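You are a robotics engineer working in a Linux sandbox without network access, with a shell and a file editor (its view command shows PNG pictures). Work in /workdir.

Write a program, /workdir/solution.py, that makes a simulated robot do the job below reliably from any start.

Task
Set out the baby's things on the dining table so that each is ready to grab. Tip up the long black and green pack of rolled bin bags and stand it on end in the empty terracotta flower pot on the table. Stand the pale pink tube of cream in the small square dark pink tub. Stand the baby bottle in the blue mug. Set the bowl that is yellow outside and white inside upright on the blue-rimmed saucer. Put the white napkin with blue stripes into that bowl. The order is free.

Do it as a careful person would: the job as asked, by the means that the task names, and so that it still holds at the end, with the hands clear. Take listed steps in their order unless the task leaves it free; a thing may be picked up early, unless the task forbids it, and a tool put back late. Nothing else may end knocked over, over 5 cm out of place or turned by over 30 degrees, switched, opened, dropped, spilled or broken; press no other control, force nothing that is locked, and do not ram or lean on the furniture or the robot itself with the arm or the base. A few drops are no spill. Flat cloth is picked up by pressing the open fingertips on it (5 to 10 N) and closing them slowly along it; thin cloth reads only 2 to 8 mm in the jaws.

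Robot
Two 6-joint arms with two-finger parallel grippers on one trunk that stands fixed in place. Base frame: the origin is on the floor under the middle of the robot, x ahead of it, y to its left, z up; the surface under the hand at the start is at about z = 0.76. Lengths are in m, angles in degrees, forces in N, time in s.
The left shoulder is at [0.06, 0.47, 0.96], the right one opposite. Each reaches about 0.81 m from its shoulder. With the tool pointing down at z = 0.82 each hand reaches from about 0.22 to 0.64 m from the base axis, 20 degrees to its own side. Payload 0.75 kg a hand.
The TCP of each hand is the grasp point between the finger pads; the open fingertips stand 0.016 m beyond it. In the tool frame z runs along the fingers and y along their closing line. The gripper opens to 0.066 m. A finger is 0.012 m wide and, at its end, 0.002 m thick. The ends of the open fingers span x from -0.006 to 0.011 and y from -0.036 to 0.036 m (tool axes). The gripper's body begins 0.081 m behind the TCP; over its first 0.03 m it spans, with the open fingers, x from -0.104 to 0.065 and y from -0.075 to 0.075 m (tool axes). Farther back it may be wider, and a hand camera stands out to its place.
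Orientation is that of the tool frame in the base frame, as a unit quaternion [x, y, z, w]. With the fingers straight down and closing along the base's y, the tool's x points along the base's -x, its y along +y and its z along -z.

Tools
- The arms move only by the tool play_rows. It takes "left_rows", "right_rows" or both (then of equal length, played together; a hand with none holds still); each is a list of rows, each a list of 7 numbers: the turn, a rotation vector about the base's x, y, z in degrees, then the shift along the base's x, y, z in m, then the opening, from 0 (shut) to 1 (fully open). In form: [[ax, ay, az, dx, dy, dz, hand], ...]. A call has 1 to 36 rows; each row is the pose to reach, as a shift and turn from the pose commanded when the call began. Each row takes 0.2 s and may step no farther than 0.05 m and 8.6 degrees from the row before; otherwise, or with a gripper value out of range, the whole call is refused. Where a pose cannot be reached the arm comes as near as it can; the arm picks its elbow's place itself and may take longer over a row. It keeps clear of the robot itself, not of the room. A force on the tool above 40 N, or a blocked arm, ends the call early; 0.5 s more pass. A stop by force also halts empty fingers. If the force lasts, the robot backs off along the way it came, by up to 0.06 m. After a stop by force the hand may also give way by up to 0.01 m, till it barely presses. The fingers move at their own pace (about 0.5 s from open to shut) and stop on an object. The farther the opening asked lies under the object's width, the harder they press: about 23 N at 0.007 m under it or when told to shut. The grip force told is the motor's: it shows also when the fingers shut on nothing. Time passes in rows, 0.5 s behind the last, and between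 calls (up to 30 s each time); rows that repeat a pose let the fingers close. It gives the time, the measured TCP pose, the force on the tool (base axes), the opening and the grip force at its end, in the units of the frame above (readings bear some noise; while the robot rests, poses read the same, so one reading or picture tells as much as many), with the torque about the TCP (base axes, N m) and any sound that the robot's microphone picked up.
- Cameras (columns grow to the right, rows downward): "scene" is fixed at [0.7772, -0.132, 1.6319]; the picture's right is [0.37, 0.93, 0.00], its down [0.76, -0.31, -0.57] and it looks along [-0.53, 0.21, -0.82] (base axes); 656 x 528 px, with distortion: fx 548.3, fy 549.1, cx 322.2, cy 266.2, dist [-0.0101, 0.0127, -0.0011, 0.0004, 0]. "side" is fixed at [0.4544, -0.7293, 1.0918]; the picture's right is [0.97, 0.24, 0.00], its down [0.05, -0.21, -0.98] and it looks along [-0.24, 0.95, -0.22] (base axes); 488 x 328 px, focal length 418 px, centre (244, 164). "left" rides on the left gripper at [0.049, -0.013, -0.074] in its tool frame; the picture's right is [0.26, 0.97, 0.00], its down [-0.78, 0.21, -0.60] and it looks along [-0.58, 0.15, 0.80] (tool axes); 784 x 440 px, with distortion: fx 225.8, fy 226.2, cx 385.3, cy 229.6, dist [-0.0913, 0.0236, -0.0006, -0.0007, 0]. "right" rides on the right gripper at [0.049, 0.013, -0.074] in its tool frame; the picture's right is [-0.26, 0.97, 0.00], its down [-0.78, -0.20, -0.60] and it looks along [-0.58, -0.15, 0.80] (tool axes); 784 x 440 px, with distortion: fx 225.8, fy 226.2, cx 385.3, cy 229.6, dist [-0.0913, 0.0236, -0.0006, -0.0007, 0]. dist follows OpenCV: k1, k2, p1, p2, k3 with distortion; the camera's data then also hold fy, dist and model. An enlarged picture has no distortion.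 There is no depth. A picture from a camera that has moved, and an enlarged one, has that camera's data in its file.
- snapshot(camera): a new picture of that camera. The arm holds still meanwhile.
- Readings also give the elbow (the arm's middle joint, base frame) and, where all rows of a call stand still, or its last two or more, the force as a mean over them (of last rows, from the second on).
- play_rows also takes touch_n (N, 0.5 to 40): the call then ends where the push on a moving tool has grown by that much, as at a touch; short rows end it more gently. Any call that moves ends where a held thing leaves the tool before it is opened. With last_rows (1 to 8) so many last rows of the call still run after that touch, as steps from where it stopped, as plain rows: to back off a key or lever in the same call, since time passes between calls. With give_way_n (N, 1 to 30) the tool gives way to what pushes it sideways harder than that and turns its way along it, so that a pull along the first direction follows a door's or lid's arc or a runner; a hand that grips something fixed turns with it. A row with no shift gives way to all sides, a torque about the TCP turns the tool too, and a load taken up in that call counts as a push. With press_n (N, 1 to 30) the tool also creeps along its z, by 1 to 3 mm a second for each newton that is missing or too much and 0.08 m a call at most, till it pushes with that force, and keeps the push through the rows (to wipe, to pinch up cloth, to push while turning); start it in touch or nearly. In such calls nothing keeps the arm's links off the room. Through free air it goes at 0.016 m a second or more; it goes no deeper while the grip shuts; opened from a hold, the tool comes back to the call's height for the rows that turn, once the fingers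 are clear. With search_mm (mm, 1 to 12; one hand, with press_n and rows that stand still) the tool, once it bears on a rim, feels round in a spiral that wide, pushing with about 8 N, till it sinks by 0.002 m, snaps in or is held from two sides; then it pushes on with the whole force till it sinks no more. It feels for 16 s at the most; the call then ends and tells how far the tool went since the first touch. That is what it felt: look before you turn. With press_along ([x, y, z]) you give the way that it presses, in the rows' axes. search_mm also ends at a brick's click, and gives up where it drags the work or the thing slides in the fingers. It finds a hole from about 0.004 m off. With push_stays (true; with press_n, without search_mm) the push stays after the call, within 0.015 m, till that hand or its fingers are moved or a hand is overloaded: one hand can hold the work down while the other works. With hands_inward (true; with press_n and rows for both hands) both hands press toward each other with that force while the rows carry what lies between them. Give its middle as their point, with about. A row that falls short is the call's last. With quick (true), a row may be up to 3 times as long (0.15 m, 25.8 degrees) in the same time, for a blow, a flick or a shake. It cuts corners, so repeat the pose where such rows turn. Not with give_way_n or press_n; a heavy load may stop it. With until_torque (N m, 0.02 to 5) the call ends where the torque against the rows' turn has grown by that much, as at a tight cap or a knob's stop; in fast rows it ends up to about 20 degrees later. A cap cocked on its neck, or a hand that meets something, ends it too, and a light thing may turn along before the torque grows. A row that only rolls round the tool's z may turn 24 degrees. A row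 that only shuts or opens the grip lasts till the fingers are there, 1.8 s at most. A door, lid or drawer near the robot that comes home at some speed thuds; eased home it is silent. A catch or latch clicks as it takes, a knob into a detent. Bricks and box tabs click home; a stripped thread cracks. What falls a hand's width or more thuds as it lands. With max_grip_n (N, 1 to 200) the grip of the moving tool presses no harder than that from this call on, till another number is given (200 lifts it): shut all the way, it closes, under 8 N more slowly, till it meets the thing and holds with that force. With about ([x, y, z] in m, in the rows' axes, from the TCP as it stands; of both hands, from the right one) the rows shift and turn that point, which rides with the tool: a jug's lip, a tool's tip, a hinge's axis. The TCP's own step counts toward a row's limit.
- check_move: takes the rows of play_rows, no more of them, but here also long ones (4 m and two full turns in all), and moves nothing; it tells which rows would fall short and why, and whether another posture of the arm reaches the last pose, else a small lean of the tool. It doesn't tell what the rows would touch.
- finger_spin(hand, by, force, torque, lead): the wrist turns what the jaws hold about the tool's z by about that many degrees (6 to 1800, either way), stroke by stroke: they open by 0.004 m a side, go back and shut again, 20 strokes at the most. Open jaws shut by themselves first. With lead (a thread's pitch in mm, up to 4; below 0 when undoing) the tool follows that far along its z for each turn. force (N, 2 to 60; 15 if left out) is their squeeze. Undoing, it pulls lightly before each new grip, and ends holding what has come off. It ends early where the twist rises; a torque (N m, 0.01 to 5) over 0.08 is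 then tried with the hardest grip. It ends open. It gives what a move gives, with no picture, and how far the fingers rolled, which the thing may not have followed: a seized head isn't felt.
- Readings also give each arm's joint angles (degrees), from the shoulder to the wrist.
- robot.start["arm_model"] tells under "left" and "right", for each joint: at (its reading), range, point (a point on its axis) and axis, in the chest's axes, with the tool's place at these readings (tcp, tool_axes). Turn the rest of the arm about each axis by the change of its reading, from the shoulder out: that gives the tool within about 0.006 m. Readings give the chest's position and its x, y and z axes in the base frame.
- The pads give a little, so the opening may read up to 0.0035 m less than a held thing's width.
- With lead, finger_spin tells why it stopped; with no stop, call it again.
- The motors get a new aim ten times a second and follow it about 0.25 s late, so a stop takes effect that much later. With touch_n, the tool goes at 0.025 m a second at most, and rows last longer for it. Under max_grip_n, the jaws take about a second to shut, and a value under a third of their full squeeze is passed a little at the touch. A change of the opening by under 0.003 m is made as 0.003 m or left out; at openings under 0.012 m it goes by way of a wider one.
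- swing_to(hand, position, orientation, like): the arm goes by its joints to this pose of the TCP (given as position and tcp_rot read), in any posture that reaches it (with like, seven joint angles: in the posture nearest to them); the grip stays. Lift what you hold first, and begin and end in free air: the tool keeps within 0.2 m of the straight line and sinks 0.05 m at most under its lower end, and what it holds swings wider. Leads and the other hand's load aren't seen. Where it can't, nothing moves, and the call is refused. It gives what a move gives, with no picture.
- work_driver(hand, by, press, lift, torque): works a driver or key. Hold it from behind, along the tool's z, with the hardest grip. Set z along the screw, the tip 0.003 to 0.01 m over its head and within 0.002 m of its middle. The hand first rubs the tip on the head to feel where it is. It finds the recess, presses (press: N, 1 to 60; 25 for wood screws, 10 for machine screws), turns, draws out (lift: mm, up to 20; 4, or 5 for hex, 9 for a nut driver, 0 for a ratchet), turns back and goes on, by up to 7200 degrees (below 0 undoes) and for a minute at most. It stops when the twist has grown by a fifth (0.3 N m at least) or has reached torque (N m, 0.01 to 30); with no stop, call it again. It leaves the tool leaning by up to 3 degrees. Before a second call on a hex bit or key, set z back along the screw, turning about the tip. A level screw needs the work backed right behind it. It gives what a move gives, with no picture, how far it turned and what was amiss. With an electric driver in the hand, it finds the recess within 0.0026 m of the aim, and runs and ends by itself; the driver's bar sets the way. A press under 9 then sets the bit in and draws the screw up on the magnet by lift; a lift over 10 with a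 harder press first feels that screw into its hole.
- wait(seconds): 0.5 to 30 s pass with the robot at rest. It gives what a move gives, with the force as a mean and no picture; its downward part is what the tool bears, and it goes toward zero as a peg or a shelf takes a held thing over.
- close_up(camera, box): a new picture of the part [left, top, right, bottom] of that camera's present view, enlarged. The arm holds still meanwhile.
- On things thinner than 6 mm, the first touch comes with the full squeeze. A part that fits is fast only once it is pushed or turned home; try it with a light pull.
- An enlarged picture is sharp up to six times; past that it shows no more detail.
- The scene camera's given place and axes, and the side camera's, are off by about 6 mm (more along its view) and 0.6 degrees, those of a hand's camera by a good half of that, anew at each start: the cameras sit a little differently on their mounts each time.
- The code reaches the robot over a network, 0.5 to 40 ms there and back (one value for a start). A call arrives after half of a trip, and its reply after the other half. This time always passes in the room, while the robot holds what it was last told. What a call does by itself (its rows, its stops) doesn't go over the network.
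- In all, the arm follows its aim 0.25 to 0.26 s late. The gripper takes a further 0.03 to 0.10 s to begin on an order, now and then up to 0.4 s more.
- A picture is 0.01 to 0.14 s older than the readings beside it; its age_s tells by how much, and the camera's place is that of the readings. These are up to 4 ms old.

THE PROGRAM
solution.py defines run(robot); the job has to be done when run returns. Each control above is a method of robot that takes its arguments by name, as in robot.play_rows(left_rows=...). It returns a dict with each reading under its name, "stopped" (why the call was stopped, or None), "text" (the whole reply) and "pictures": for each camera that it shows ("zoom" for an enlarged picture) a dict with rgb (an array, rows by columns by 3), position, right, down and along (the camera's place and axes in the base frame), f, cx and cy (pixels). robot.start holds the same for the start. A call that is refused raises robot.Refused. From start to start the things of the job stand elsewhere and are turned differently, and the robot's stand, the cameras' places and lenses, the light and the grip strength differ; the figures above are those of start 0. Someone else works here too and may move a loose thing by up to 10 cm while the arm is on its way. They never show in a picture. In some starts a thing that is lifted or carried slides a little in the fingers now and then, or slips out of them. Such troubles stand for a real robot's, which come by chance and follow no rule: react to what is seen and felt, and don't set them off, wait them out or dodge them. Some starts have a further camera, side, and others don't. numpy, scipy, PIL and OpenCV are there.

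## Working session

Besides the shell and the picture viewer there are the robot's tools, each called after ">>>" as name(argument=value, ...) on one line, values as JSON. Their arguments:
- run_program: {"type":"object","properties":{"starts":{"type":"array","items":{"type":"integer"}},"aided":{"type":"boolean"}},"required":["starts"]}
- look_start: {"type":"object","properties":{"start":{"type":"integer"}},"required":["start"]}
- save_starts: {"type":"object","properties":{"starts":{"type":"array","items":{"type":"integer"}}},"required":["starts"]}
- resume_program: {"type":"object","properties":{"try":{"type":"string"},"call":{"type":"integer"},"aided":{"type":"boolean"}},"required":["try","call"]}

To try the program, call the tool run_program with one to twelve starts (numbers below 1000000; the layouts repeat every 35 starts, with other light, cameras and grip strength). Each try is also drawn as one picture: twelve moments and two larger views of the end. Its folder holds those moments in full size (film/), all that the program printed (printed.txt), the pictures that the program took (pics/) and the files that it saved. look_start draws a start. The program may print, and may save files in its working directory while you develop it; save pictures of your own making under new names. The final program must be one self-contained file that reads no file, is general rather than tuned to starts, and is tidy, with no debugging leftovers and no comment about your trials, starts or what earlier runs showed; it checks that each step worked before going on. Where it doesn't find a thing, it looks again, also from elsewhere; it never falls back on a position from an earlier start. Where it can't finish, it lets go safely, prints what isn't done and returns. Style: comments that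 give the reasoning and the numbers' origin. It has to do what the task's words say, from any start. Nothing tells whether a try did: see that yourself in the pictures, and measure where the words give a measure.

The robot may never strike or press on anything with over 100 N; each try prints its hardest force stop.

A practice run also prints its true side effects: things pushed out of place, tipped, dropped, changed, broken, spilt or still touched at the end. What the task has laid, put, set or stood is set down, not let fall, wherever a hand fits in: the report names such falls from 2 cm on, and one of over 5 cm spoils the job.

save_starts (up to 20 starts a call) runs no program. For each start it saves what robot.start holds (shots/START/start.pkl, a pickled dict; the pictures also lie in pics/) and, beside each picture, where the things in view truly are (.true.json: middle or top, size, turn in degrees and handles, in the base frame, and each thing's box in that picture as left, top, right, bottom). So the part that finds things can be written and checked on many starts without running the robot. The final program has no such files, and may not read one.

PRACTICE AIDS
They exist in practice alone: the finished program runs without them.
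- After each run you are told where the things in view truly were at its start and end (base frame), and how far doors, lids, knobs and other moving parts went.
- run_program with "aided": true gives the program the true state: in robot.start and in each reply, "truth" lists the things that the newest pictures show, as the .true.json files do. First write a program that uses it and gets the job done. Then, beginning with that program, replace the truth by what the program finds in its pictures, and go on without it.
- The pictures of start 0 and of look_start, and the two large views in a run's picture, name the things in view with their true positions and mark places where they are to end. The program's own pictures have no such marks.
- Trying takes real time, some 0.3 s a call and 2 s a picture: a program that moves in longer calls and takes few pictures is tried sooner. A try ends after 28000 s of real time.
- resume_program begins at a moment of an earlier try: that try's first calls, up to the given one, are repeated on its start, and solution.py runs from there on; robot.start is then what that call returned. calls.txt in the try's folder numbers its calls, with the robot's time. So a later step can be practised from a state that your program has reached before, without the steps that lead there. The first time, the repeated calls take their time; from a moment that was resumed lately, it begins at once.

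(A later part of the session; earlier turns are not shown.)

View /workdir/view/ends_043.png

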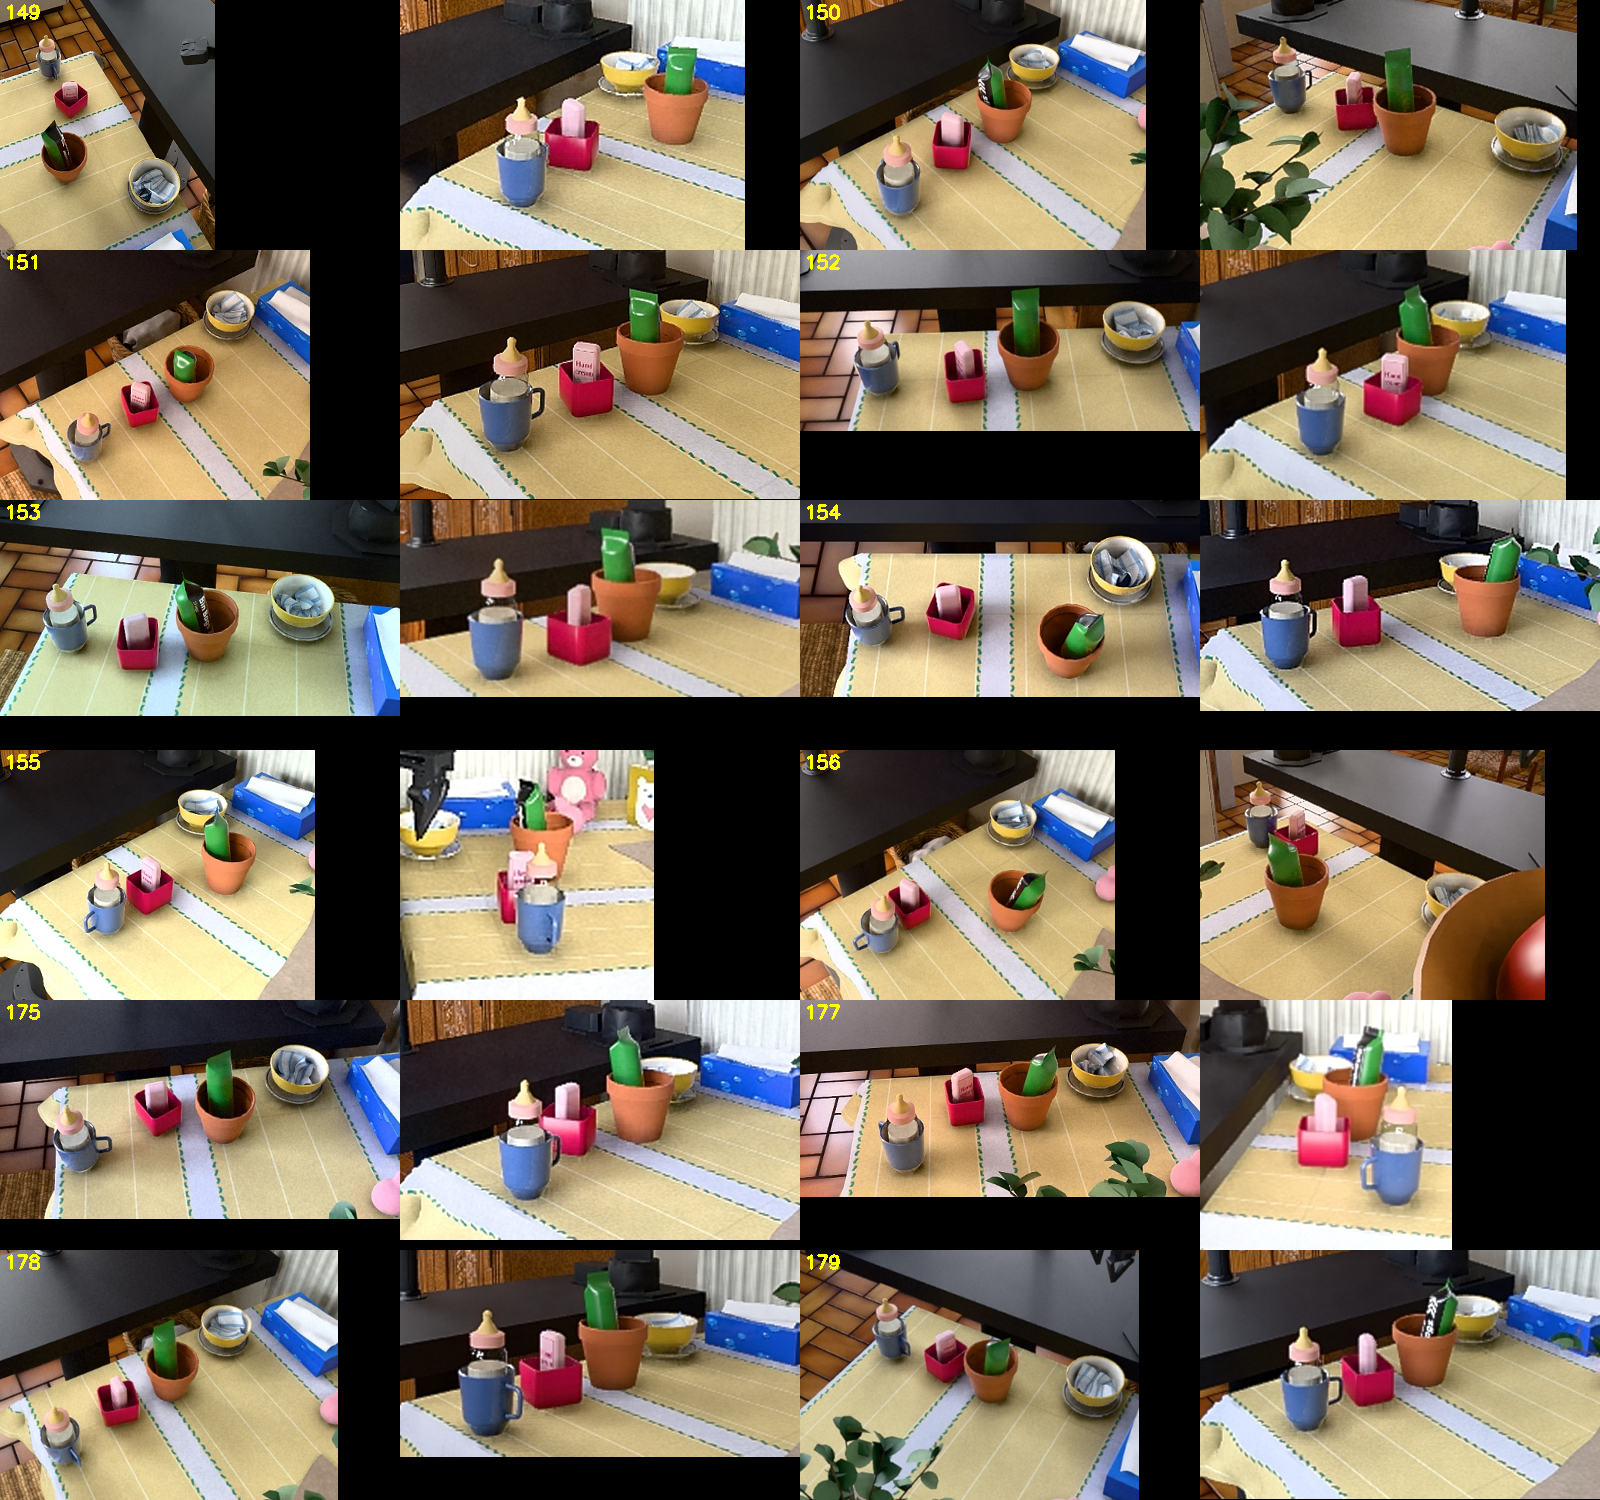

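View /workdir/view/s156.png

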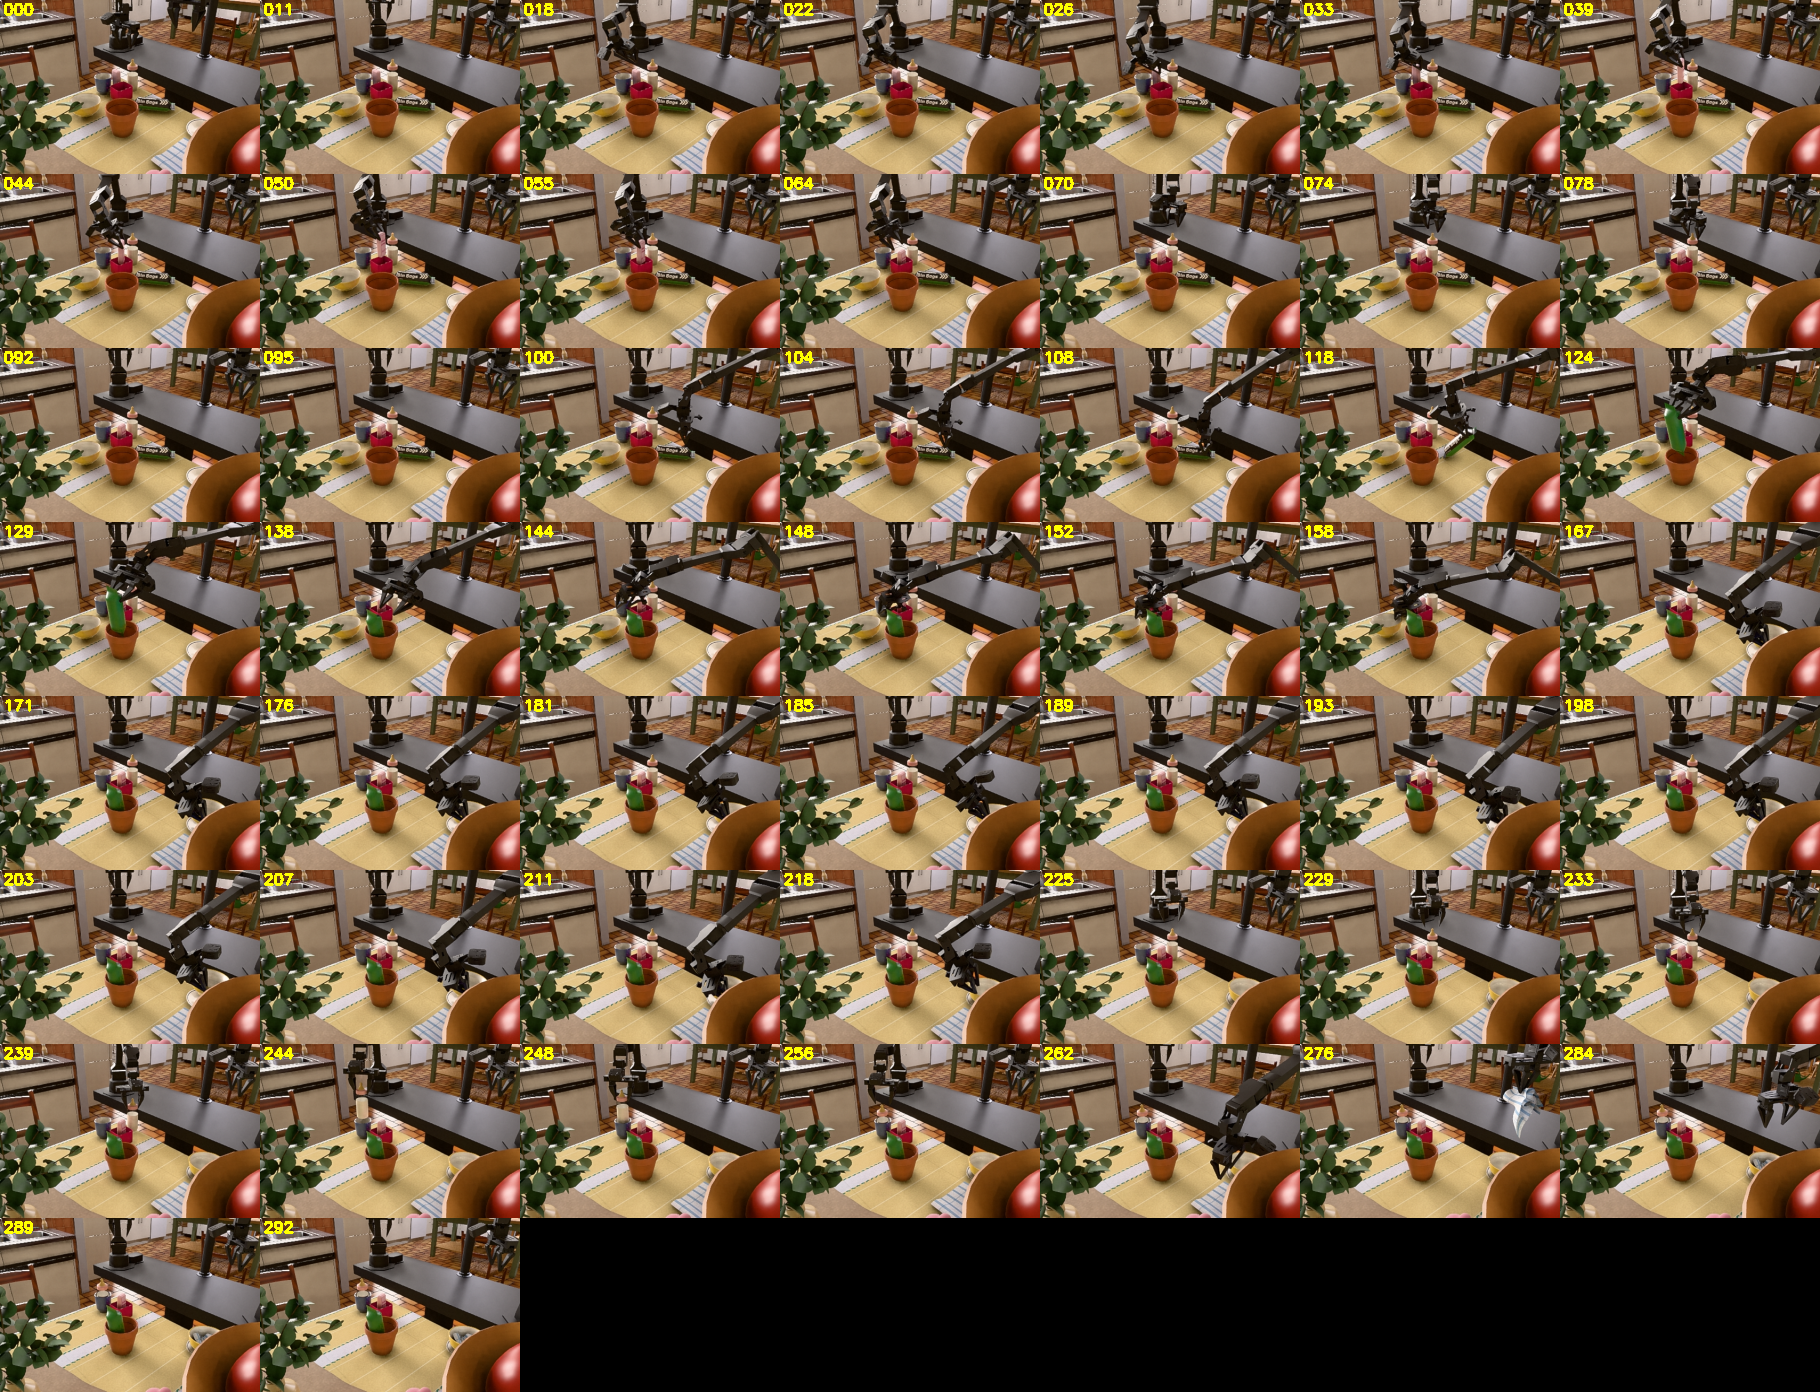

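>>> run_program(starts=[157,160,162,163,164,165,166,168,170,171,173,174])

```text
start 157: the program ran to its end; ended at 308 s after 230 calls; force stops 0; side effects: none; picture: runs/044_start157/film.png
truly, at the start (base frame, m): roll of bin bags middle [0.229, 0.11, 0.786], turned -90.0 degrees; flower pot top [0.37, 0.11, 0.767], turned -90.0 degrees; hand cream tube middle [0.281, -0.105, 0.815], turned -17.0 degrees; pink caddy top [0.307, -0.036, 0.764], turned 91.0 degrees; baby bottle middle [0.254, -0.207, 0.842], turned 115.0 degrees; tea mug top [0.465, -0.123, 0.765], turned -65.0 degrees; breakfast bowl middle [0.511, 0.017, 0.793], turned -89.0 degrees; saucer middle [0.27, 0.3, 0.769], turned -90.0 degrees; napkin middle [0.431, 0.371, 0.762], its own corners [[0.347, 0.42, 0.76], [0.347, 0.42, 0.761], [0.346, 0.419, 0.761], [0.347, 0.42, 0.761]], 28% lying open; flower pot middle [0.37, 0.11, 0.814], turned -90.0 degrees; sponge caddy middle [0.307, -0.036, 0.792], turned 91.0 degrees; tea mug middle [0.471, -0.136, 0.805], turned -65.0 degrees; tissue middle [0.375, 0.495, 0.837], its own corners [[0.286, 0.538, 0.828], [0.296, 0.431, 0.837], [0.464, 0.453, 0.828], [0.455, 0.558, 0.836]], 84% lying open; tissue box middle [0.375, 0.495, 0.794], turned -90.0 degrees; pompom toy middle [0.584, 0.391, 0.79]; charm magnet middle [0.34, 0.644, 1.023], turned 0.0 degrees
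truly, at the end (base frame, m): roll of bin bags middle [0.383, 0.128, 0.861], turned -129.0 degrees; flower pot top [0.37, 0.11, 0.767], turned -89.0 degrees; hand cream tube middle [0.306, -0.035, 0.819], turned -19.0 degrees; baby bottle middle [0.47, -0.119, 0.854], turned 90.0 degrees; tea mug top [0.465, -0.123, 0.765], turned -65.0 degrees; breakfast bowl middle [0.271, 0.296, 0.8], turned -125.0 degrees; saucer middle [0.27, 0.3, 0.769], turned -90.0 degrees; napkin middle [0.266, 0.292, 0.79], its own corners [[0.306, 0.275, 0.792], [0.268, 0.283, 0.774], [0.283, 0.293, 0.776], [0.286, 0.345, 0.8]], 11% lying open; charm magnet middle [0.22, 0.644, 1.023], turned 0.0 degrees; charm magnet middle [0.275, 0.644, 1.042], turned 0.0 degrees; tissue middle [0.375, 0.495, 0.837], its own corners [[0.286, 0.538, 0.828], [0.296, 0.431, 0.837], [0.464, 0.453, 0.828], [0.455, 0.558, 0.836]], 84% lying open; charm magnet middle [0.34, 0.644, 1.023], turned 0.0 degrees; tissue box middle [0.375, 0.495, 0.794], turned -90.0 degrees; flower pot middle [0.37, 0.11, 0.814], turned -89.0 degrees; tea towel middle [0.238, 0.706, 1.124], its own corners [[0.139, 0.643, 1.121], [0.146, 0.643, 1.123], [0.144, 0.645, 1.123], [0.143, 0.656, 1.126]], 27% lying open; charm magnet middle [0.42, 0.644, 1.017], turned 0.0 degrees
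All five things are set out.

start 160: the program ran to its end; ended at 266 s after 194 calls; force stops 0; side effects: none; picture: runs/044_start160/film.png
truly, at the start (base frame, m): roll of bin bags middle [0.251, 0.124, 0.786], turned -91.0 degrees; flower pot top [0.427, 0.22, 0.767], turned -174.0 degrees; hand cream tube middle [0.253, -0.049, 0.815], turned 67.0 degrees; pink caddy top [0.359, 0.031, 0.764], turned -12.0 degrees; baby bottle middle [0.303, -0.154, 0.842], turned -118.0 degrees; tea mug top [0.449, -0.097, 0.765], turned 8.0 degrees; breakfast bowl middle [0.548, 0.061, 0.793], turned 14.0 degrees; saucer middle [0.26, 0.34, 0.769], turned -102.0 degrees; napkin middle [0.431, 0.421, 0.762], its own corners [[0.347, 0.47, 0.76], [0.347, 0.47, 0.761], [0.346, 0.469, 0.761], [0.347, 0.47, 0.761]], 28% lying open; tea mug middle [0.463, -0.095, 0.805], turned 8.0 degrees; sponge caddy middle [0.359, 0.031, 0.792], turned -12.0 degrees; flower pot middle [0.427, 0.22, 0.814], turned -174.0 degrees; tissue middle [0.375, 0.545, 0.837], its own corners [[0.286, 0.588, 0.828], [0.296, 0.481, 0.837], [0.465, 0.503, 0.828], [0.455, 0.608, 0.836]], 84% lying open; tissue box middle [0.375, 0.545, 0.794], turned -90.0 degrees; pompom toy middle [0.584, 0.441, 0.79]; charm magnet middle [0.42, 0.694, 1.017], turned 0.0 degrees
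truly, at the end (base frame, m): roll of bin bags middle [0.41, 0.204, 0.86], turned 42.0 degrees; hand cream tube middle [0.358, 0.031, 0.819], turned 93.0 degrees; baby bottle middle [0.45, -0.097, 0.854], turned -116.0 degrees; tea mug top [0.449, -0.097, 0.765], turned 8.0 degrees; breakfast bowl middle [0.26, 0.34, 0.8], turned -116.0 degrees; saucer middle [0.26, 0.34, 0.769], turned -102.0 degrees; napkin middle [0.261, 0.354, 0.793], its own corners [[0.287, 0.317, 0.784], [0.291, 0.333, 0.78], [0.3, 0.37, 0.806], [0.286, 0.397, 0.843]], 11% lying open; flower pot middle [0.427, 0.22, 0.814], turned -174.0 degrees; charm magnet middle [0.22, 0.694, 1.023], turned 0.0 degrees; tissue middle [0.375, 0.545, 0.837], its own corners [[0.286, 0.588, 0.828], [0.296, 0.481, 0.837], [0.465, 0.503, 0.828], [0.455, 0.608, 0.836]], 84% lying open; charm magnet middle [0.275, 0.694, 1.042], turned 0.0 degrees; tissue box middle [0.375, 0.545, 0.794], turned -90.0 degrees; charm magnet middle [0.34, 0.694, 1.023], turned 0.0 degrees; sponge caddy middle [0.359, 0.031, 0.792], turned -12.0 degrees
All five things are set out.

start 162: the program ran to its end; ended at 253 s after 194 calls; force stops 0; side effects: none; picture: runs/044_start162/film.png
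truly, at the start (base frame, m): roll of bin bags middle [0.279, 0.11, 0.786], turned -90.0 degrees; flower pot top [0.453, 0.127, 0.767], turned 180.0 degrees; hand cream tube middle [0.33, -0.091, 0.815], turned 159.0 degrees; pink caddy top [0.368, -0.01, 0.764], turned -178.0 degrees; baby bottle middle [0.312, -0.16, 0.842], turned 156.0 degrees; tea mug top [0.457, -0.169, 0.765], turned 150.0 degrees; breakfast bowl middle [0.604, 0.065, 0.793], turned -6.0 degrees; saucer middle [0.32, 0.3, 0.769], turned -90.0 degrees; napkin middle [0.481, 0.371, 0.762], its own corners [[0.397, 0.42, 0.76], [0.397, 0.42, 0.761], [0.396, 0.419, 0.761], [0.397, 0.42, 0.761]], 28% lying open; sponge caddy middle [0.368, -0.01, 0.792], turned -178.0 degrees; tea mug middle [0.445, -0.162, 0.805], turned 150.0 degrees; flower pot middle [0.453, 0.127, 0.814], turned 180.0 degrees; tissue middle [0.425, 0.495, 0.837], its own corners [[0.336, 0.538, 0.828], [0.346, 0.431, 0.837], [0.514, 0.453, 0.828], [0.505, 0.558, 0.836]], 84% lying open
truly, at the end (base frame, m): roll of bin bags middle [0.431, 0.117, 0.86], turned 22.0 degrees; flower pot top [0.452, 0.128, 0.767], turned -178.0 degrees; hand cream tube middle [0.372, -0.011, 0.819], turned -167.0 degrees; pink caddy top [0.368, -0.01, 0.764], turned -178.0 degrees; baby bottle middle [0.459, -0.168, 0.854], turned 142.0 degrees; tea mug top [0.457, -0.169, 0.765], turned 150.0 degrees; breakfast bowl middle [0.322, 0.297, 0.8], turned -107.0 degrees; saucer middle [0.32, 0.3, 0.769], turned -90.0 degrees; napkin middle [0.324, 0.297, 0.792], its own corners [[0.355, 0.325, 0.79], [0.331, 0.344, 0.795], [0.327, 0.347, 0.804], [0.332, 0.35, 0.811]], 13% lying open; charm magnet middle [0.27, 0.644, 1.023], turned 0.0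 degrees; charm magnet middle [0.325, 0.644, 1.042], turned 0.0 degrees; tissue middle [0.425, 0.495, 0.837], its own corners [[0.336, 0.538, 0.828], [0.346, 0.431, 0.837], [0.514, 0.453, 0.828], [0.505, 0.558, 0.836]], 84% lying open; charm magnet middle [0.39, 0.644, 1.023], turned 0.0 degrees; tea towel middle [0.288, 0.706, 1.124], its own corners [[0.189, 0.643, 1.121], [0.196, 0.643, 1.123], [0.194, 0.645, 1.123], [0.193, 0.656, 1.126]], 27% lying open; tissue box middle [0.425, 0.495, 0.794], turned -90.0 degrees; tea mug middle [0.444, -0.162, 0.805], turned 150.0 degrees
All five things are set out.

start 163: the program ran to its end; ended at 261 s after 193 calls; force stops 0; side effects: none; picture: runs/044_start163/film.png
truly, at the start (base frame, m): roll of bin bags middle [0.296, 0.076, 0.786], turned 81.0 degrees; flower pot top [0.41, 0.104, 0.767], turned -92.0 degrees; hand cream tube middle [0.309, -0.064, 0.815], turned 164.0 degrees; pink caddy top [0.429, -0.056, 0.764], turned 70.0 degrees; baby bottle middle [0.283, -0.158, 0.842], turned 99.0 degrees; tea mug top [0.382, -0.182, 0.765], turned -29.0 degrees; breakfast bowl middle [0.593, 0.14, 0.793], turned -110.0 degrees; saucer middle [0.306, 0.285, 0.769], turned -83.0 degrees; napkin middle [0.481, 0.371, 0.762], its own corners [[0.397, 0.42, 0.76], [0.397, 0.42, 0.761], [0.396, 0.419, 0.761], [0.397, 0.42, 0.761]], 28% lying open; flower pot middle [0.41, 0.104, 0.814], turned -92.0 degrees; tea mug middle [0.395, -0.189, 0.805], turned -29.0 degrees; sponge caddy middle [0.429, -0.056, 0.792], turned 70.0 degrees; tissue middle [0.425, 0.495, 0.837], its own corners [[0.336, 0.538, 0.828], [0.346, 0.431, 0.837], [0.514, 0.453, 0.828], [0.505, 0.558, 0.836]], 84% lying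 open; tissue box middle [0.425, 0.495, 0.794], turned -90.0 degrees; pompom toy middle [0.634, 0.391, 0.79]; charm magnet middle [0.39, 0.644, 1.023], turned 0.0 degrees
truly, at the end (base frame, m): roll of bin bags middle [0.416, 0.082, 0.861], turned 107.0 degrees; flower pot top [0.41, 0.104, 0.767], turned -93.0 degrees; hand cream tube middle [0.43, -0.058, 0.819], turned 173.0 degrees; baby bottle middle [0.382, -0.181, 0.854], turned 70.0 degrees; tea mug top [0.382, -0.182, 0.765], turned -29.0 degrees; breakfast bowl middle [0.305, 0.283, 0.8], turned -159.0 degrees; saucer middle [0.306, 0.285, 0.769], turned -83.0 degrees; napkin middle [0.308, 0.273, 0.797], its own corners [[0.282, 0.283, 0.774], [0.284, 0.306, 0.774], [0.308, 0.282, 0.774], [0.291, 0.303, 0.785]], 13% lying open; charm magnet middle [0.27, 0.644, 1.023], turned 0.0 degrees; charm magnet middle [0.325, 0.644, 1.042], turned 0.0 degrees; tea mug middle [0.395, -0.189, 0.805], turned -29.0 degrees; tissue middle [0.425, 0.495, 0.837], its own corners [[0.336, 0.538, 0.828], [0.346, 0.431, 0.837], [0.514, 0.453, 0.828], [0.505, 0.558, 0.836]], 84% lying open; charm magnet middle [0.39, 0.644, 1.023], turned 0.0 degrees; tea towel middle [0.288, 0.706, 1.124], its own corners [[0.189, 0.643, 1.121], [0.196, 0.643, 1.123], [0.194, 0.645, 1.123], [0.193, 0.656, 1.126]], 27% lying open; flower pot middle [0.41, 0.104, 0.814], turned -93.0 degrees; tissue box middle [0.425, 0.495, 0.794], turned -90.0 degrees
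All five things are set out.

start 164: the program ran to its end; ended at 263 s after 201 calls; force stops 0; side effects: none; picture: runs/044_start164/film.png
truly, at the start (base frame, m): roll of bin bags middle [0.279, 0.11, 0.786], turned -90.0 degrees; flower pot top [0.385, 0.125, 0.767], turned -3.0 degrees; hand cream tube middle [0.306, -0.038, 0.815], turned 150.0 degrees; pink caddy top [0.402, -0.018, 0.764], turned 63.0 degrees; baby bottle middle [0.282, -0.135, 0.842], turned 19.0 degrees; tea mug top [0.484, -0.164, 0.765], turned 82.0 degrees; breakfast bowl middle [0.596, 0.062, 0.793], turned -116.0 degrees; saucer middle [0.32, 0.3, 0.769], turned -90.0 degrees; napkin middle [0.481, 0.371, 0.762], its own corners [[0.397, 0.42, 0.76], [0.397, 0.42, 0.761], [0.396, 0.419, 0.761], [0.397, 0.42, 0.761]], 28% lying open; sponge caddy middle [0.402, -0.018, 0.792], turned 63.0 degrees; tea mug middle [0.486, -0.15, 0.805], turned 82.0 degrees; flower pot middle [0.385, 0.125, 0.814], turned -3.0 degrees; tissue middle [0.425, 0.495, 0.837], its own corners [[0.336, 0.538, 0.828], [0.346, 0.431, 0.837], [0.514, 0.453, 0.828], [0.505, 0.558, 0.836]], 84% lying open; charm magnet middle [0.325, 0.644, 1.042], turned 0.0 degrees; charm magnet middle [0.27, 0.644, 1.023], turned 0.0 degrees
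truly, at the end (base frame, m): roll of bin bags middle [0.396, 0.106, 0.861], turned -58.0 degrees; flower pot top [0.385, 0.125, 0.767], turned -4.0 degrees; hand cream tube middle [0.402, -0.018, 0.819], turned 172.0 degrees; pink caddy top [0.402, -0.018, 0.764], turned 63.0 degrees; baby bottle middle [0.485, -0.164, 0.854], turned 2.0 degrees; tea mug top [0.484, -0.164, 0.765], turned 83.0 degrees; breakfast bowl middle [0.32, 0.299, 0.8], turned 179.0 degrees; saucer middle [0.32, 0.3, 0.769], turned -90.0 degrees; napkin middle [0.309, 0.307, 0.796], its own corners [[0.307, 0.331, 0.791], [0.326, 0.326, 0.774], [0.271, 0.354, 0.873], [0.337, 0.356, 0.835]], 13% lying open; charm magnet middle [0.27, 0.644, 1.023], turned 0.0 degrees; charm magnet middle [0.325, 0.644, 1.042], turned 0.0 degrees; tissue middle [0.425, 0.495, 0.837], its own corners [[0.336, 0.538, 0.828], [0.346, 0.431, 0.837], [0.514, 0.453, 0.828], [0.505, 0.558, 0.836]], 84% lying open; flower pot middle [0.385, 0.125, 0.814], turned -4.0 degrees; charm magnet middle [0.39, 0.644, 1.023], turned 0.0 degrees; tea towel middle [0.288, 0.706, 1.124], its own corners [[0.189, 0.643, 1.121], [0.196, 0.643, 1.123], [0.194, 0.645, 1.123], [0.193, 0.656, 1.126]], 27% lying open; tissue box middle [0.425, 0.495, 0.794], turned -90.0 degrees
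All five things are set out.

start 165: the program ran to its end; ended at 273 s after 212 calls; force stops 0; side effects: none; picture: runs/044_start165/film.png
truly, at the start (base frame, m): roll of bin bags middle [0.279, 0.11, 0.786], turned -90.0 degrees; flower pot top [0.52, 0.178, 0.767], turned -172.0 degrees; hand cream tube middle [0.283, -0.091, 0.815], turned 32.0 degrees; pink caddy top [0.395, 0.008, 0.764], turned 111.0 degrees; baby bottle middle [0.332, -0.192, 0.842], turned 161.0 degrees; tea mug top [0.507, -0.112, 0.765], turned -68.0 degrees; breakfast bowl middle [0.561, 0.023, 0.793], turned 175.0 degrees; saucer middle [0.314, 0.334, 0.769], turned -168.0 degrees; napkin middle [0.481, 0.371, 0.762], its own corners [[0.397, 0.42, 0.76], [0.397, 0.42, 0.761], [0.396, 0.419, 0.761], [0.397, 0.42, 0.761]], 28% lying open; sponge caddy middle [0.395, 0.008, 0.792], turned 111.0 degrees; tea mug middle [0.512, -0.125, 0.805], turned -68.0 degrees; flower pot middle [0.52, 0.178, 0.814], turned -172.0 degrees; tissue middle [0.425, 0.495, 0.837], its own corners [[0.336, 0.538, 0.828], [0.346, 0.431, 0.837], [0.514, 0.453, 0.828], [0.505, 0.558, 0.836]], 84% lying open
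truly, at the end (base frame, m): roll of bin bags middle [0.505, 0.168, 0.855], turned 19.0 degrees; flower pot top [0.52, 0.178, 0.767], turned -173.0 degrees; hand cream tube middle [0.396, 0.012, 0.819], turned 32.0 degrees; pink caddy top [0.395, 0.008, 0.764], turned 111.0 degrees; baby bottle middle [0.508, -0.11, 0.854], turned 151.0 degrees; tea mug top [0.507, -0.112, 0.765], turned -68.0 degrees; breakfast bowl middle [0.314, 0.333, 0.8], turned -68.0 degrees; saucer middle [0.314, 0.334, 0.769], turned -168.0 degrees; napkin middle [0.319, 0.336, 0.792], its own corners [[0.333, 0.359, 0.774], [0.298, 0.378, 0.794], [0.321, 0.381, 0.796], [0.282, 0.359, 0.787]], 13% lying open; charm magnet middle [0.27, 0.644, 1.023], turned 0.0 degrees; charm magnet middle [0.325, 0.644, 1.042], turned 0.0 degrees; tissue middle [0.425, 0.495, 0.837], its own corners [[0.336, 0.538, 0.828], [0.346, 0.431, 0.837], [0.514, 0.453, 0.828], [0.505, 0.558, 0.836]], 84% lying open; charm magnet middle [0.39, 0.644, 1.023], turned 0.0 degrees; tea towel middle [0.288, 0.706, 1.124], its own corners [[0.189, 0.643, 1.121], [0.196, 0.643, 1.123], [0.194, 0.645, 1.123], [0.193, 0.656, 1.126]], 27% lying open; tissue box middle [0.425, 0.495, 0.794], turned -90.0 degrees; charm magnet middle [0.47, 0.644, 1.017], turned 0.0 degrees
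All five things are set out.

start 166: the program ran to its end; ended at 371 s after 281 calls; force stops 0; side effects: none; picture: runs/044_start166/film.png
truly, at the start (base frame, m): roll of bin bags middle [0.277, 0.098, 0.786], turned -92.0 degrees; flower pot top [0.388, 0.122, 0.767], turned -8.0 degrees; hand cream tube middle [0.335, -0.142, 0.815], turned -1.0 degrees; pink caddy top [0.414, -0.041, 0.764], turned -175.0 degrees; baby bottle middle [0.306, -0.206, 0.842], turned 36.0 degrees; tea mug top [0.46, -0.207, 0.765], turned 97.0 degrees; breakfast bowl middle [0.547, -0.009, 0.793], turned 84.0 degrees; saucer middle [0.32, 0.3, 0.769], turned -90.0 degrees; napkin middle [0.481, 0.371, 0.762], its own corners [[0.397, 0.42, 0.76], [0.397, 0.42, 0.761], [0.396, 0.419, 0.761], [0.397, 0.42, 0.761]], 28% lying open; flower pot middle [0.388, 0.122, 0.814], turned -8.0 degrees; sponge caddy middle [0.414, -0.041, 0.792], turned -175.0 degrees; tea mug middle [0.458, -0.193, 0.805], turned 97.0 degrees; tissue middle [0.425, 0.495, 0.837], its own corners [[0.336, 0.538, 0.828], [0.346, 0.431, 0.837], [0.514, 0.453, 0.828], [0.504, 0.558, 0.836]], 84% lying open; tissue box middle [0.425, 0.495, 0.794], turned -90.0 degrees; pompom toy middle [0.634, 0.391, 0.79]; charm magnet middle [0.39, 0.644, 1.023], turned 0.0 degrees
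truly, at the end (base frame, m): roll of bin bags middle [0.4, 0.101, 0.861], turned -73.0 degrees; hand cream tube middle [0.415, -0.039, 0.819], turned 94.0 degrees; pink caddy top [0.414, -0.041, 0.764], turned -175.0 degrees; baby bottle middle [0.46, -0.207, 0.854], turned 26.0 degrees; tea mug top [0.46, -0.207, 0.765], turned 97.0 degrees; breakfast bowl middle [0.322, 0.298, 0.8], turned -13.0 degrees; saucer middle [0.32, 0.3, 0.769], turned -90.0 degrees; napkin middle [0.325, 0.306, 0.794], its own corners [[0.317, 0.292, 0.774], [0.352, 0.33, 0.79], [0.358, 0.337, 0.8], [0.324, 0.353, 0.817]], 10% lying open; charm magnet middle [0.27, 0.644, 1.023], turned 0.0 degrees; charm magnet middle [0.325, 0.644, 1.042], turned 0.0 degrees; tissue middle [0.425, 0.495, 0.837], its own corners [[0.336, 0.538, 0.828], [0.346, 0.431, 0.837], [0.514, 0.453, 0.828], [0.504, 0.558, 0.836]], 84% lying open; flower pot middle [0.388, 0.121, 0.814], turned -7.0 degrees; charm magnet middle [0.39, 0.644, 1.023], turned 0.0 degrees; tissue box middle [0.425, 0.495, 0.794], turned -90.0 degrees; tea mug middle [0.458, -0.193, 0.805], turned 97.0 degrees; charm magnet middle [0.47, 0.644, 1.017], turned 0.0 degrees
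Trying again: the bowl would not line up with the saucer
Trouble: the napkin is not in the fingers
All five things are set out.

start 168: the program ran to its end; ended at 256 s after 201 calls; force stops 0; side effects: none; picture: runs/044_start168/film.png
truly, at the start (base frame, m): roll of bin bags middle [0.279, 0.11, 0.786], turned -90.0 degrees; flower pot top [0.393, 0.12, 0.767], turned -86.0 degrees; hand cream tube middle [0.285, -0.044, 0.815], turned -53.0 degrees; pink caddy top [0.415, -0.019, 0.764], turned -92.0 degrees; baby bottle middle [0.291, -0.168, 0.842], turned 23.0 degrees; tea mug top [0.393, -0.197, 0.765], turned 25.0 degrees; breakfast bowl middle [0.567, 0.054, 0.793], turned 139.0 degrees; saucer middle [0.323, 0.342, 0.769], turned 93.0 degrees; napkin middle [0.481, 0.371, 0.762], its own corners [[0.397, 0.42, 0.76], [0.397, 0.42, 0.761], [0.396, 0.419, 0.761], [0.397, 0.42, 0.761]], 28% lying open; flower pot middle [0.393, 0.12, 0.814], turned -86.0 degrees; tea mug middle [0.406, -0.191, 0.805], turned 25.0 degrees; sponge caddy middle [0.415, -0.019, 0.792], turned -92.0 degrees; tissue middle [0.425, 0.495, 0.837], its own corners [[0.336, 0.538, 0.828], [0.346, 0.431, 0.837], [0.514, 0.453, 0.828], [0.505, 0.558, 0.836]], 84% lying open; tissue box middle [0.425, 0.495, 0.794], turned -90.0 degrees; pompom toy middle [0.634, 0.391, 0.79]; charm magnet middle [0.39, 0.644, 1.023], turned 0.0 degrees
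truly, at the end (base frame, m): roll of bin bags middle [0.376, 0.137, 0.86], turned 133.0 degrees; flower pot top [0.393, 0.12, 0.767], turned -87.0 degrees; hand cream tube middle [0.418, -0.021, 0.819], turned -53.0 degrees; pink caddy top [0.415, -0.019, 0.764], turned -92.0 degrees; baby bottle middle [0.393, -0.197, 0.854], turned 23.0 degrees; tea mug top [0.393, -0.197, 0.765], turned 25.0 degrees; breakfast bowl middle [0.325, 0.341, 0.8], turned -13.0 degrees; saucer middle [0.323, 0.342, 0.769], turned 93.0 degrees; napkin middle [0.332, 0.347, 0.795], its own corners [[0.299, 0.367, 0.784], [0.298, 0.36, 0.78], [0.326, 0.395, 0.813], [0.308, 0.396, 0.821]], 13% lying open; charm magnet middle [0.27, 0.644, 1.023], turned 0.0 degrees; charm magnet middle [0.325, 0.644, 1.042], turned 0.0 degrees; tea mug middle [0.406, -0.191, 0.805], turned 25.0 degrees; tissue middle [0.425, 0.495, 0.837], its own corners [[0.336, 0.538, 0.828], [0.346, 0.431, 0.837], [0.514, 0.453, 0.828], [0.505, 0.558, 0.836]], 84% lying open; flower pot middle [0.393, 0.12, 0.814], turned -87.0 degrees; charm magnet middle [0.39, 0.644, 1.023], turned 0.0 degrees; tea towel middle [0.288, 0.706, 1.124], its own corners [[0.189, 0.643, 1.121], [0.196, 0.643, 1.123], [0.194, 0.645, 1.123], [0.193, 0.656, 1.126]], 27% lying open
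All five things are set out.

start 170: the program ran to its end; ended at 241 s after 198 calls; force stops 0; side effects: none; picture: runs/044_start170/film.png
truly, at the start (base frame, m): roll of bin bags middle [0.282, 0.099, 0.786], turned -84.0 degrees; flower pot top [0.417, 0.126, 0.767], turned -154.0 degrees; hand cream tube middle [0.296, -0.041, 0.815], turned -110.0 degrees; pink caddy top [0.39, -0.03, 0.764], turned -90.0 degrees; baby bottle middle [0.329, -0.154, 0.842], turned -96.0 degrees; tea mug top [0.499, -0.113, 0.765], turned -21.0 degrees; breakfast bowl middle [0.605, 0.127, 0.793], turned -8.0 degrees; saucer middle [0.32, 0.3, 0.769], turned -90.0 degrees; napkin middle [0.481, 0.371, 0.762], its own corners [[0.397, 0.42, 0.76], [0.397, 0.42, 0.761], [0.396, 0.419, 0.761], [0.397, 0.42, 0.761]], 28% lying open; flower pot middle [0.417, 0.126, 0.814], turned -154.0 degrees; sponge caddy middle [0.39, -0.03, 0.792], turned -90.0 degrees; tissue middle [0.425, 0.495, 0.837], its own corners [[0.336, 0.538, 0.828], [0.346, 0.431, 0.837], [0.514, 0.453, 0.828], [0.504, 0.558, 0.836]], 84% lying open; tea mug middle [0.512, -0.118, 0.805], turned -21.0 degrees; tissue box middle [0.425, 0.495, 0.794], turned -90.0 degrees; pompom toy middle [0.634, 0.391, 0.79]; charm magnet middle [0.39, 0.644, 1.023], turned 0.0 degrees
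truly, at the end (base frame, m): roll of bin bags middle [0.406, 0.138, 0.854], turned 133.0 degrees; flower pot top [0.417, 0.126, 0.767], turned -155.0 degrees; hand cream tube middle [0.391, -0.028, 0.819], turned -119.0 degrees; pink caddy top [0.39, -0.03, 0.764], turned -90.0 degrees; baby bottle middle [0.497, -0.114, 0.854], turned -107.0 degrees; tea mug top [0.499, -0.113, 0.765], turned -21.0 degrees; breakfast bowl middle [0.32, 0.3, 0.8], turned -68.0 degrees; saucer middle [0.32, 0.3, 0.769], turned -90.0 degrees; napkin middle [0.321, 0.304, 0.79], its own corners [[0.316, 0.329, 0.774], [0.328, 0.316, 0.774], [0.341, 0.316, 0.774], [0.321, 0.359, 0.831]], 11% lying open; charm magnet middle [0.27, 0.644, 1.023], turned 0.0 degrees; charm magnet middle [0.325, 0.644, 1.042], turned 0.0 degrees; tissue middle [0.425, 0.495, 0.837], its own corners [[0.336, 0.538, 0.828], [0.346, 0.431, 0.837], [0.514, 0.453, 0.828], [0.504, 0.558, 0.836]], 84% lying open; charm magnet middle [0.39, 0.644, 1.023], turned 0.0 degrees; flower pot middle [0.417, 0.126, 0.814], turned -155.0 degrees; tea towel middle [0.288, 0.706, 1.124], its own corners [[0.189, 0.643, 1.121], [0.196, 0.643, 1.123], [0.194, 0.645, 1.123], [0.193, 0.656, 1.126]], 27% lying open; tissue box middle [0.425, 0.495, 0.794], turned -90.0 degrees
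All five things are set out.

start 171: the program ran to its end; ended at 303 s after 225 calls; force stops 0; side effects: none; picture: runs/044_start171/film.png
truly, at the start (base frame, m): roll of bin bags middle [0.229, 0.16, 0.786], turned -90.0 degrees; flower pot top [0.377, 0.192, 0.767], turned -162.0 degrees; hand cream tube middle [0.261, -0.051, 0.815], turned 163.0 degrees; pink caddy top [0.361, 0.008, 0.764], turned 113.0 degrees; baby bottle middle [0.244, -0.151, 0.842], turned -167.0 degrees; tea mug top [0.389, -0.14, 0.765], turned 177.0 degrees; breakfast bowl middle [0.542, 0.019, 0.793], turned -13.0 degrees; saucer middle [0.27, 0.35, 0.769], turned -90.0 degrees; napkin middle [0.431, 0.421, 0.762], its own corners [[0.347, 0.47, 0.76], [0.347, 0.47, 0.761], [0.346, 0.469, 0.761], [0.347, 0.47, 0.761]], 28% lying open; tea mug middle [0.375, -0.139, 0.805], turned 177.0 degrees; sponge caddy middle [0.361, 0.008, 0.792], turned 113.0 degrees; flower pot middle [0.377, 0.192, 0.814], turned -162.0 degrees; tissue middle [0.375, 0.545, 0.837], its own corners [[0.286, 0.588, 0.828], [0.296, 0.481, 0.837], [0.465, 0.503, 0.828], [0.455, 0.608, 0.836]], 84% lying open; pompom toy middle [0.584, 0.441, 0.79]; tissue box middle [0.375, 0.545, 0.794], turned -90.0 degrees; charm magnet middle [0.42, 0.694, 1.017], turned 0.0 degrees
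truly, at the end (base frame, m): roll of bin bags middle [0.39, 0.174, 0.861], turned -55.0 degrees; flower pot top [0.377, 0.192, 0.767], turned -162.0 degrees; hand cream tube middle [0.361, 0.009, 0.819], turned 155.0 degrees; pink caddy top [0.361, 0.008, 0.764], turned 113.0 degrees; baby bottle middle [0.39, -0.14, 0.854], turned 167.0 degrees; tea mug top [0.389, -0.14, 0.765], turned 177.0 degrees; breakfast bowl middle [0.27, 0.35, 0.8], turned -89.0 degrees; saucer middle [0.27, 0.35, 0.769], turned -90.0 degrees; napkin middle [0.277, 0.353, 0.79], its own corners [[0.289, 0.383, 0.784], [0.287, 0.388, 0.788], [0.302, 0.398, 0.822], [0.293, 0.404, 0.829]], 11% lying open; flower pot middle [0.377, 0.192, 0.814], turned -162.0 degrees; tissue middle [0.375, 0.545, 0.837], its own corners [[0.286, 0.588, 0.828], [0.296, 0.481, 0.837], [0.465, 0.503, 0.828], [0.455, 0.608, 0.836]], 84% lying open; charm magnet middle [0.22, 0.694, 1.023], turned 0.0 degrees; charm magnet middle [0.275, 0.694, 1.042], turned 0.0 degrees; tea mug middle [0.375, -0.139, 0.805], turned 177.0 degrees; tissue box middle [0.375, 0.545, 0.794], turned -90.0 degrees; charm magnet middle [0.34, 0.694, 1.023], turned 0.0 degrees
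All five things are set out.

start 173: the program ran to its end; ended at 314 s after 229 calls; force stops 0; side effects: none; picture: runs/044_start173/film.png
truly, at the start (base frame, m): roll of bin bags middle [0.279, 0.16, 0.786], turned -90.0 degrees; flower pot top [0.42, 0.16, 0.767], turned -90.0 degrees; hand cream tube middle [0.315, -0.052, 0.815], turned 154.0 degrees; pink caddy top [0.416, 0.016, 0.764], turned -87.0 degrees; baby bottle middle [0.329, -0.147, 0.842], turned -119.0 degrees; tea mug top [0.458, -0.146, 0.765], turned -157.0 degrees; breakfast bowl middle [0.603, 0.169, 0.793], turned -94.0 degrees; saucer middle [0.32, 0.35, 0.769], turned -90.0 degrees; napkin middle [0.481, 0.421, 0.762], its own corners [[0.397, 0.47, 0.76], [0.397, 0.47, 0.761], [0.396, 0.469, 0.761], [0.397, 0.47, 0.761]], 28% lying open; sponge caddy middle [0.416, 0.016, 0.792], turned -87.0 degrees; tea mug middle [0.445, -0.152, 0.805], turned -157.0 degrees; flower pot middle [0.42, 0.16, 0.814], turned -90.0 degrees
truly, at the end (base frame, m): roll of bin bags middle [0.434, 0.141, 0.861], turned -63.0 degrees; flower pot top [0.421, 0.16, 0.767], turned -91.0 degrees; hand cream tube middle [0.418, 0.015, 0.819], turned 154.0 degrees; pink caddy top [0.416, 0.016, 0.764], turned -87.0 degrees; baby bottle middle [0.457, -0.145, 0.854], turned -131.0 degrees; tea mug top [0.458, -0.146, 0.765], turned -157.0 degrees; breakfast bowl middle [0.321, 0.35, 0.8], turned -161.0 degrees; saucer middle [0.32, 0.35, 0.769], turned -90.0 degrees; napkin middle [0.32, 0.353, 0.785], its own corners [[0.37, 0.347, 0.797], [0.335, 0.381, 0.782], [0.348, 0.395, 0.807], [0.307, 0.396, 0.796]], 8% lying open; charm magnet middle [0.27, 0.694, 1.023], turned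 0.0 degrees; flower pot middle [0.421, 0.16, 0.814], turned -91.0 degrees; charm magnet middle [0.325, 0.694, 1.042], turned 0.0 degrees; tissue middle [0.425, 0.545, 0.837], its own corners [[0.336, 0.588, 0.828], [0.346, 0.481, 0.837], [0.514, 0.503, 0.828], [0.504, 0.608, 0.836]], 84% lying open; tea mug middle [0.445, -0.152, 0.805], turned -157.0 degrees; charm magnet middle [0.39, 0.694, 1.023], turned 0.0 degrees; tissue box middle [0.425, 0.545, 0.794], turned -90.0 degrees
Trouble: stopped in row 13 (left hand): the held thing left the tool; the commanded pose is now the measured one
All five things are set out.

start 174: the program ran to its end; ended at 370 s after 279 calls; force stops 0; side effects: none; picture: runs/044_start174/film.png
truly, at the start (base frame, m): roll of bin bags middle [0.279, 0.11, 0.786], turned -90.0 degrees; flower pot top [0.397, 0.129, 0.767], turned -24.0 degrees; hand cream tube middle [0.282, -0.029, 0.815], turned -5.0 degrees; pink caddy top [0.359, -0.048, 0.764], turned -5.0 degrees; baby bottle middle [0.289, -0.177, 0.842], turned 167.0 degrees; tea mug top [0.506, -0.113, 0.765], turned -82.0 degrees; breakfast bowl middle [0.571, 0.109, 0.793], turned -168.0 degrees; saucer middle [0.316, 0.298, 0.769], turned 174.0 degrees; napkin middle [0.481, 0.371, 0.762], its own corners [[0.397, 0.42, 0.76], [0.397, 0.42, 0.761], [0.396, 0.419, 0.761], [0.397, 0.42, 0.761]], 28% lying open; sponge caddy middle [0.359, -0.048, 0.792], turned -5.0 degrees; tea mug middle [0.508, -0.127, 0.805], turned -82.0 degrees; flower pot middle [0.397, 0.129, 0.814], turned -24.0 degrees; tissue middle [0.425, 0.495, 0.837], its own corners [[0.336, 0.538, 0.828], [0.346, 0.431, 0.837], [0.514, 0.453, 0.828], [0.505, 0.558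, 0.836]], 84% lying open; charm magnet middle [0.325, 0.644, 1.042], turned 0.0 degrees; charm magnet middle [0.39, 0.644, 1.023], turned 0.0 degrees; tissue box middle [0.425, 0.495, 0.794], turned -90.0 degrees
truly, at the end (base frame, m): roll of bin bags middle [0.408, 0.11, 0.861], turned -68.0 degrees; flower pot top [0.397, 0.128, 0.767], turned -23.0 degrees; hand cream tube middle [0.357, -0.049, 0.819], turned -32.0 degrees; baby bottle middle [0.509, -0.109, 0.854], turned 145.0 degrees; tea mug top [0.506, -0.113, 0.765], turned -82.0 degrees; breakfast bowl middle [0.318, 0.298, 0.8], turned 137.0 degrees; saucer middle [0.316, 0.298, 0.769], turned 174.0 degrees; napkin middle [0.32, 0.297, 0.797], its own corners [[0.314, 0.31, 0.775], [0.333, 0.31, 0.774], [0.329, 0.304, 0.779], [0.325, 0.335, 0.828]], 13% lying open; charm magnet middle [0.27, 0.644, 1.023], turned 0.0 degrees; charm magnet middle [0.325, 0.644, 1.042], turned 0.0 degrees; tissue middle [0.425, 0.495, 0.837], its own corners [[0.336, 0.538, 0.828], [0.346, 0.431, 0.837], [0.514, 0.453, 0.828], [0.505, 0.558, 0.836]], 84% lying open; flower pot middle [0.397, 0.128, 0.814], turned -23.0 degrees; charm magnet middle [0.39, 0.644, 1.023], turned 0.0 degrees; tea towel middle [0.288, 0.706, 1.124], its own corners [[0.189, 0.643, 1.121], [0.196, 0.643, 1.123], [0.194, 0.645, 1.123], [0.193, 0.656, 1.126]], 27% lying open; tissue box middle [0.425, 0.495, 0.794], turned -90.0 degrees; sponge caddy middle [0.359, -0.048, 0.792], turned -5.0 degrees
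Trouble: the napkin is not found
Trouble: the napkin is not found
All five things are set out.
```

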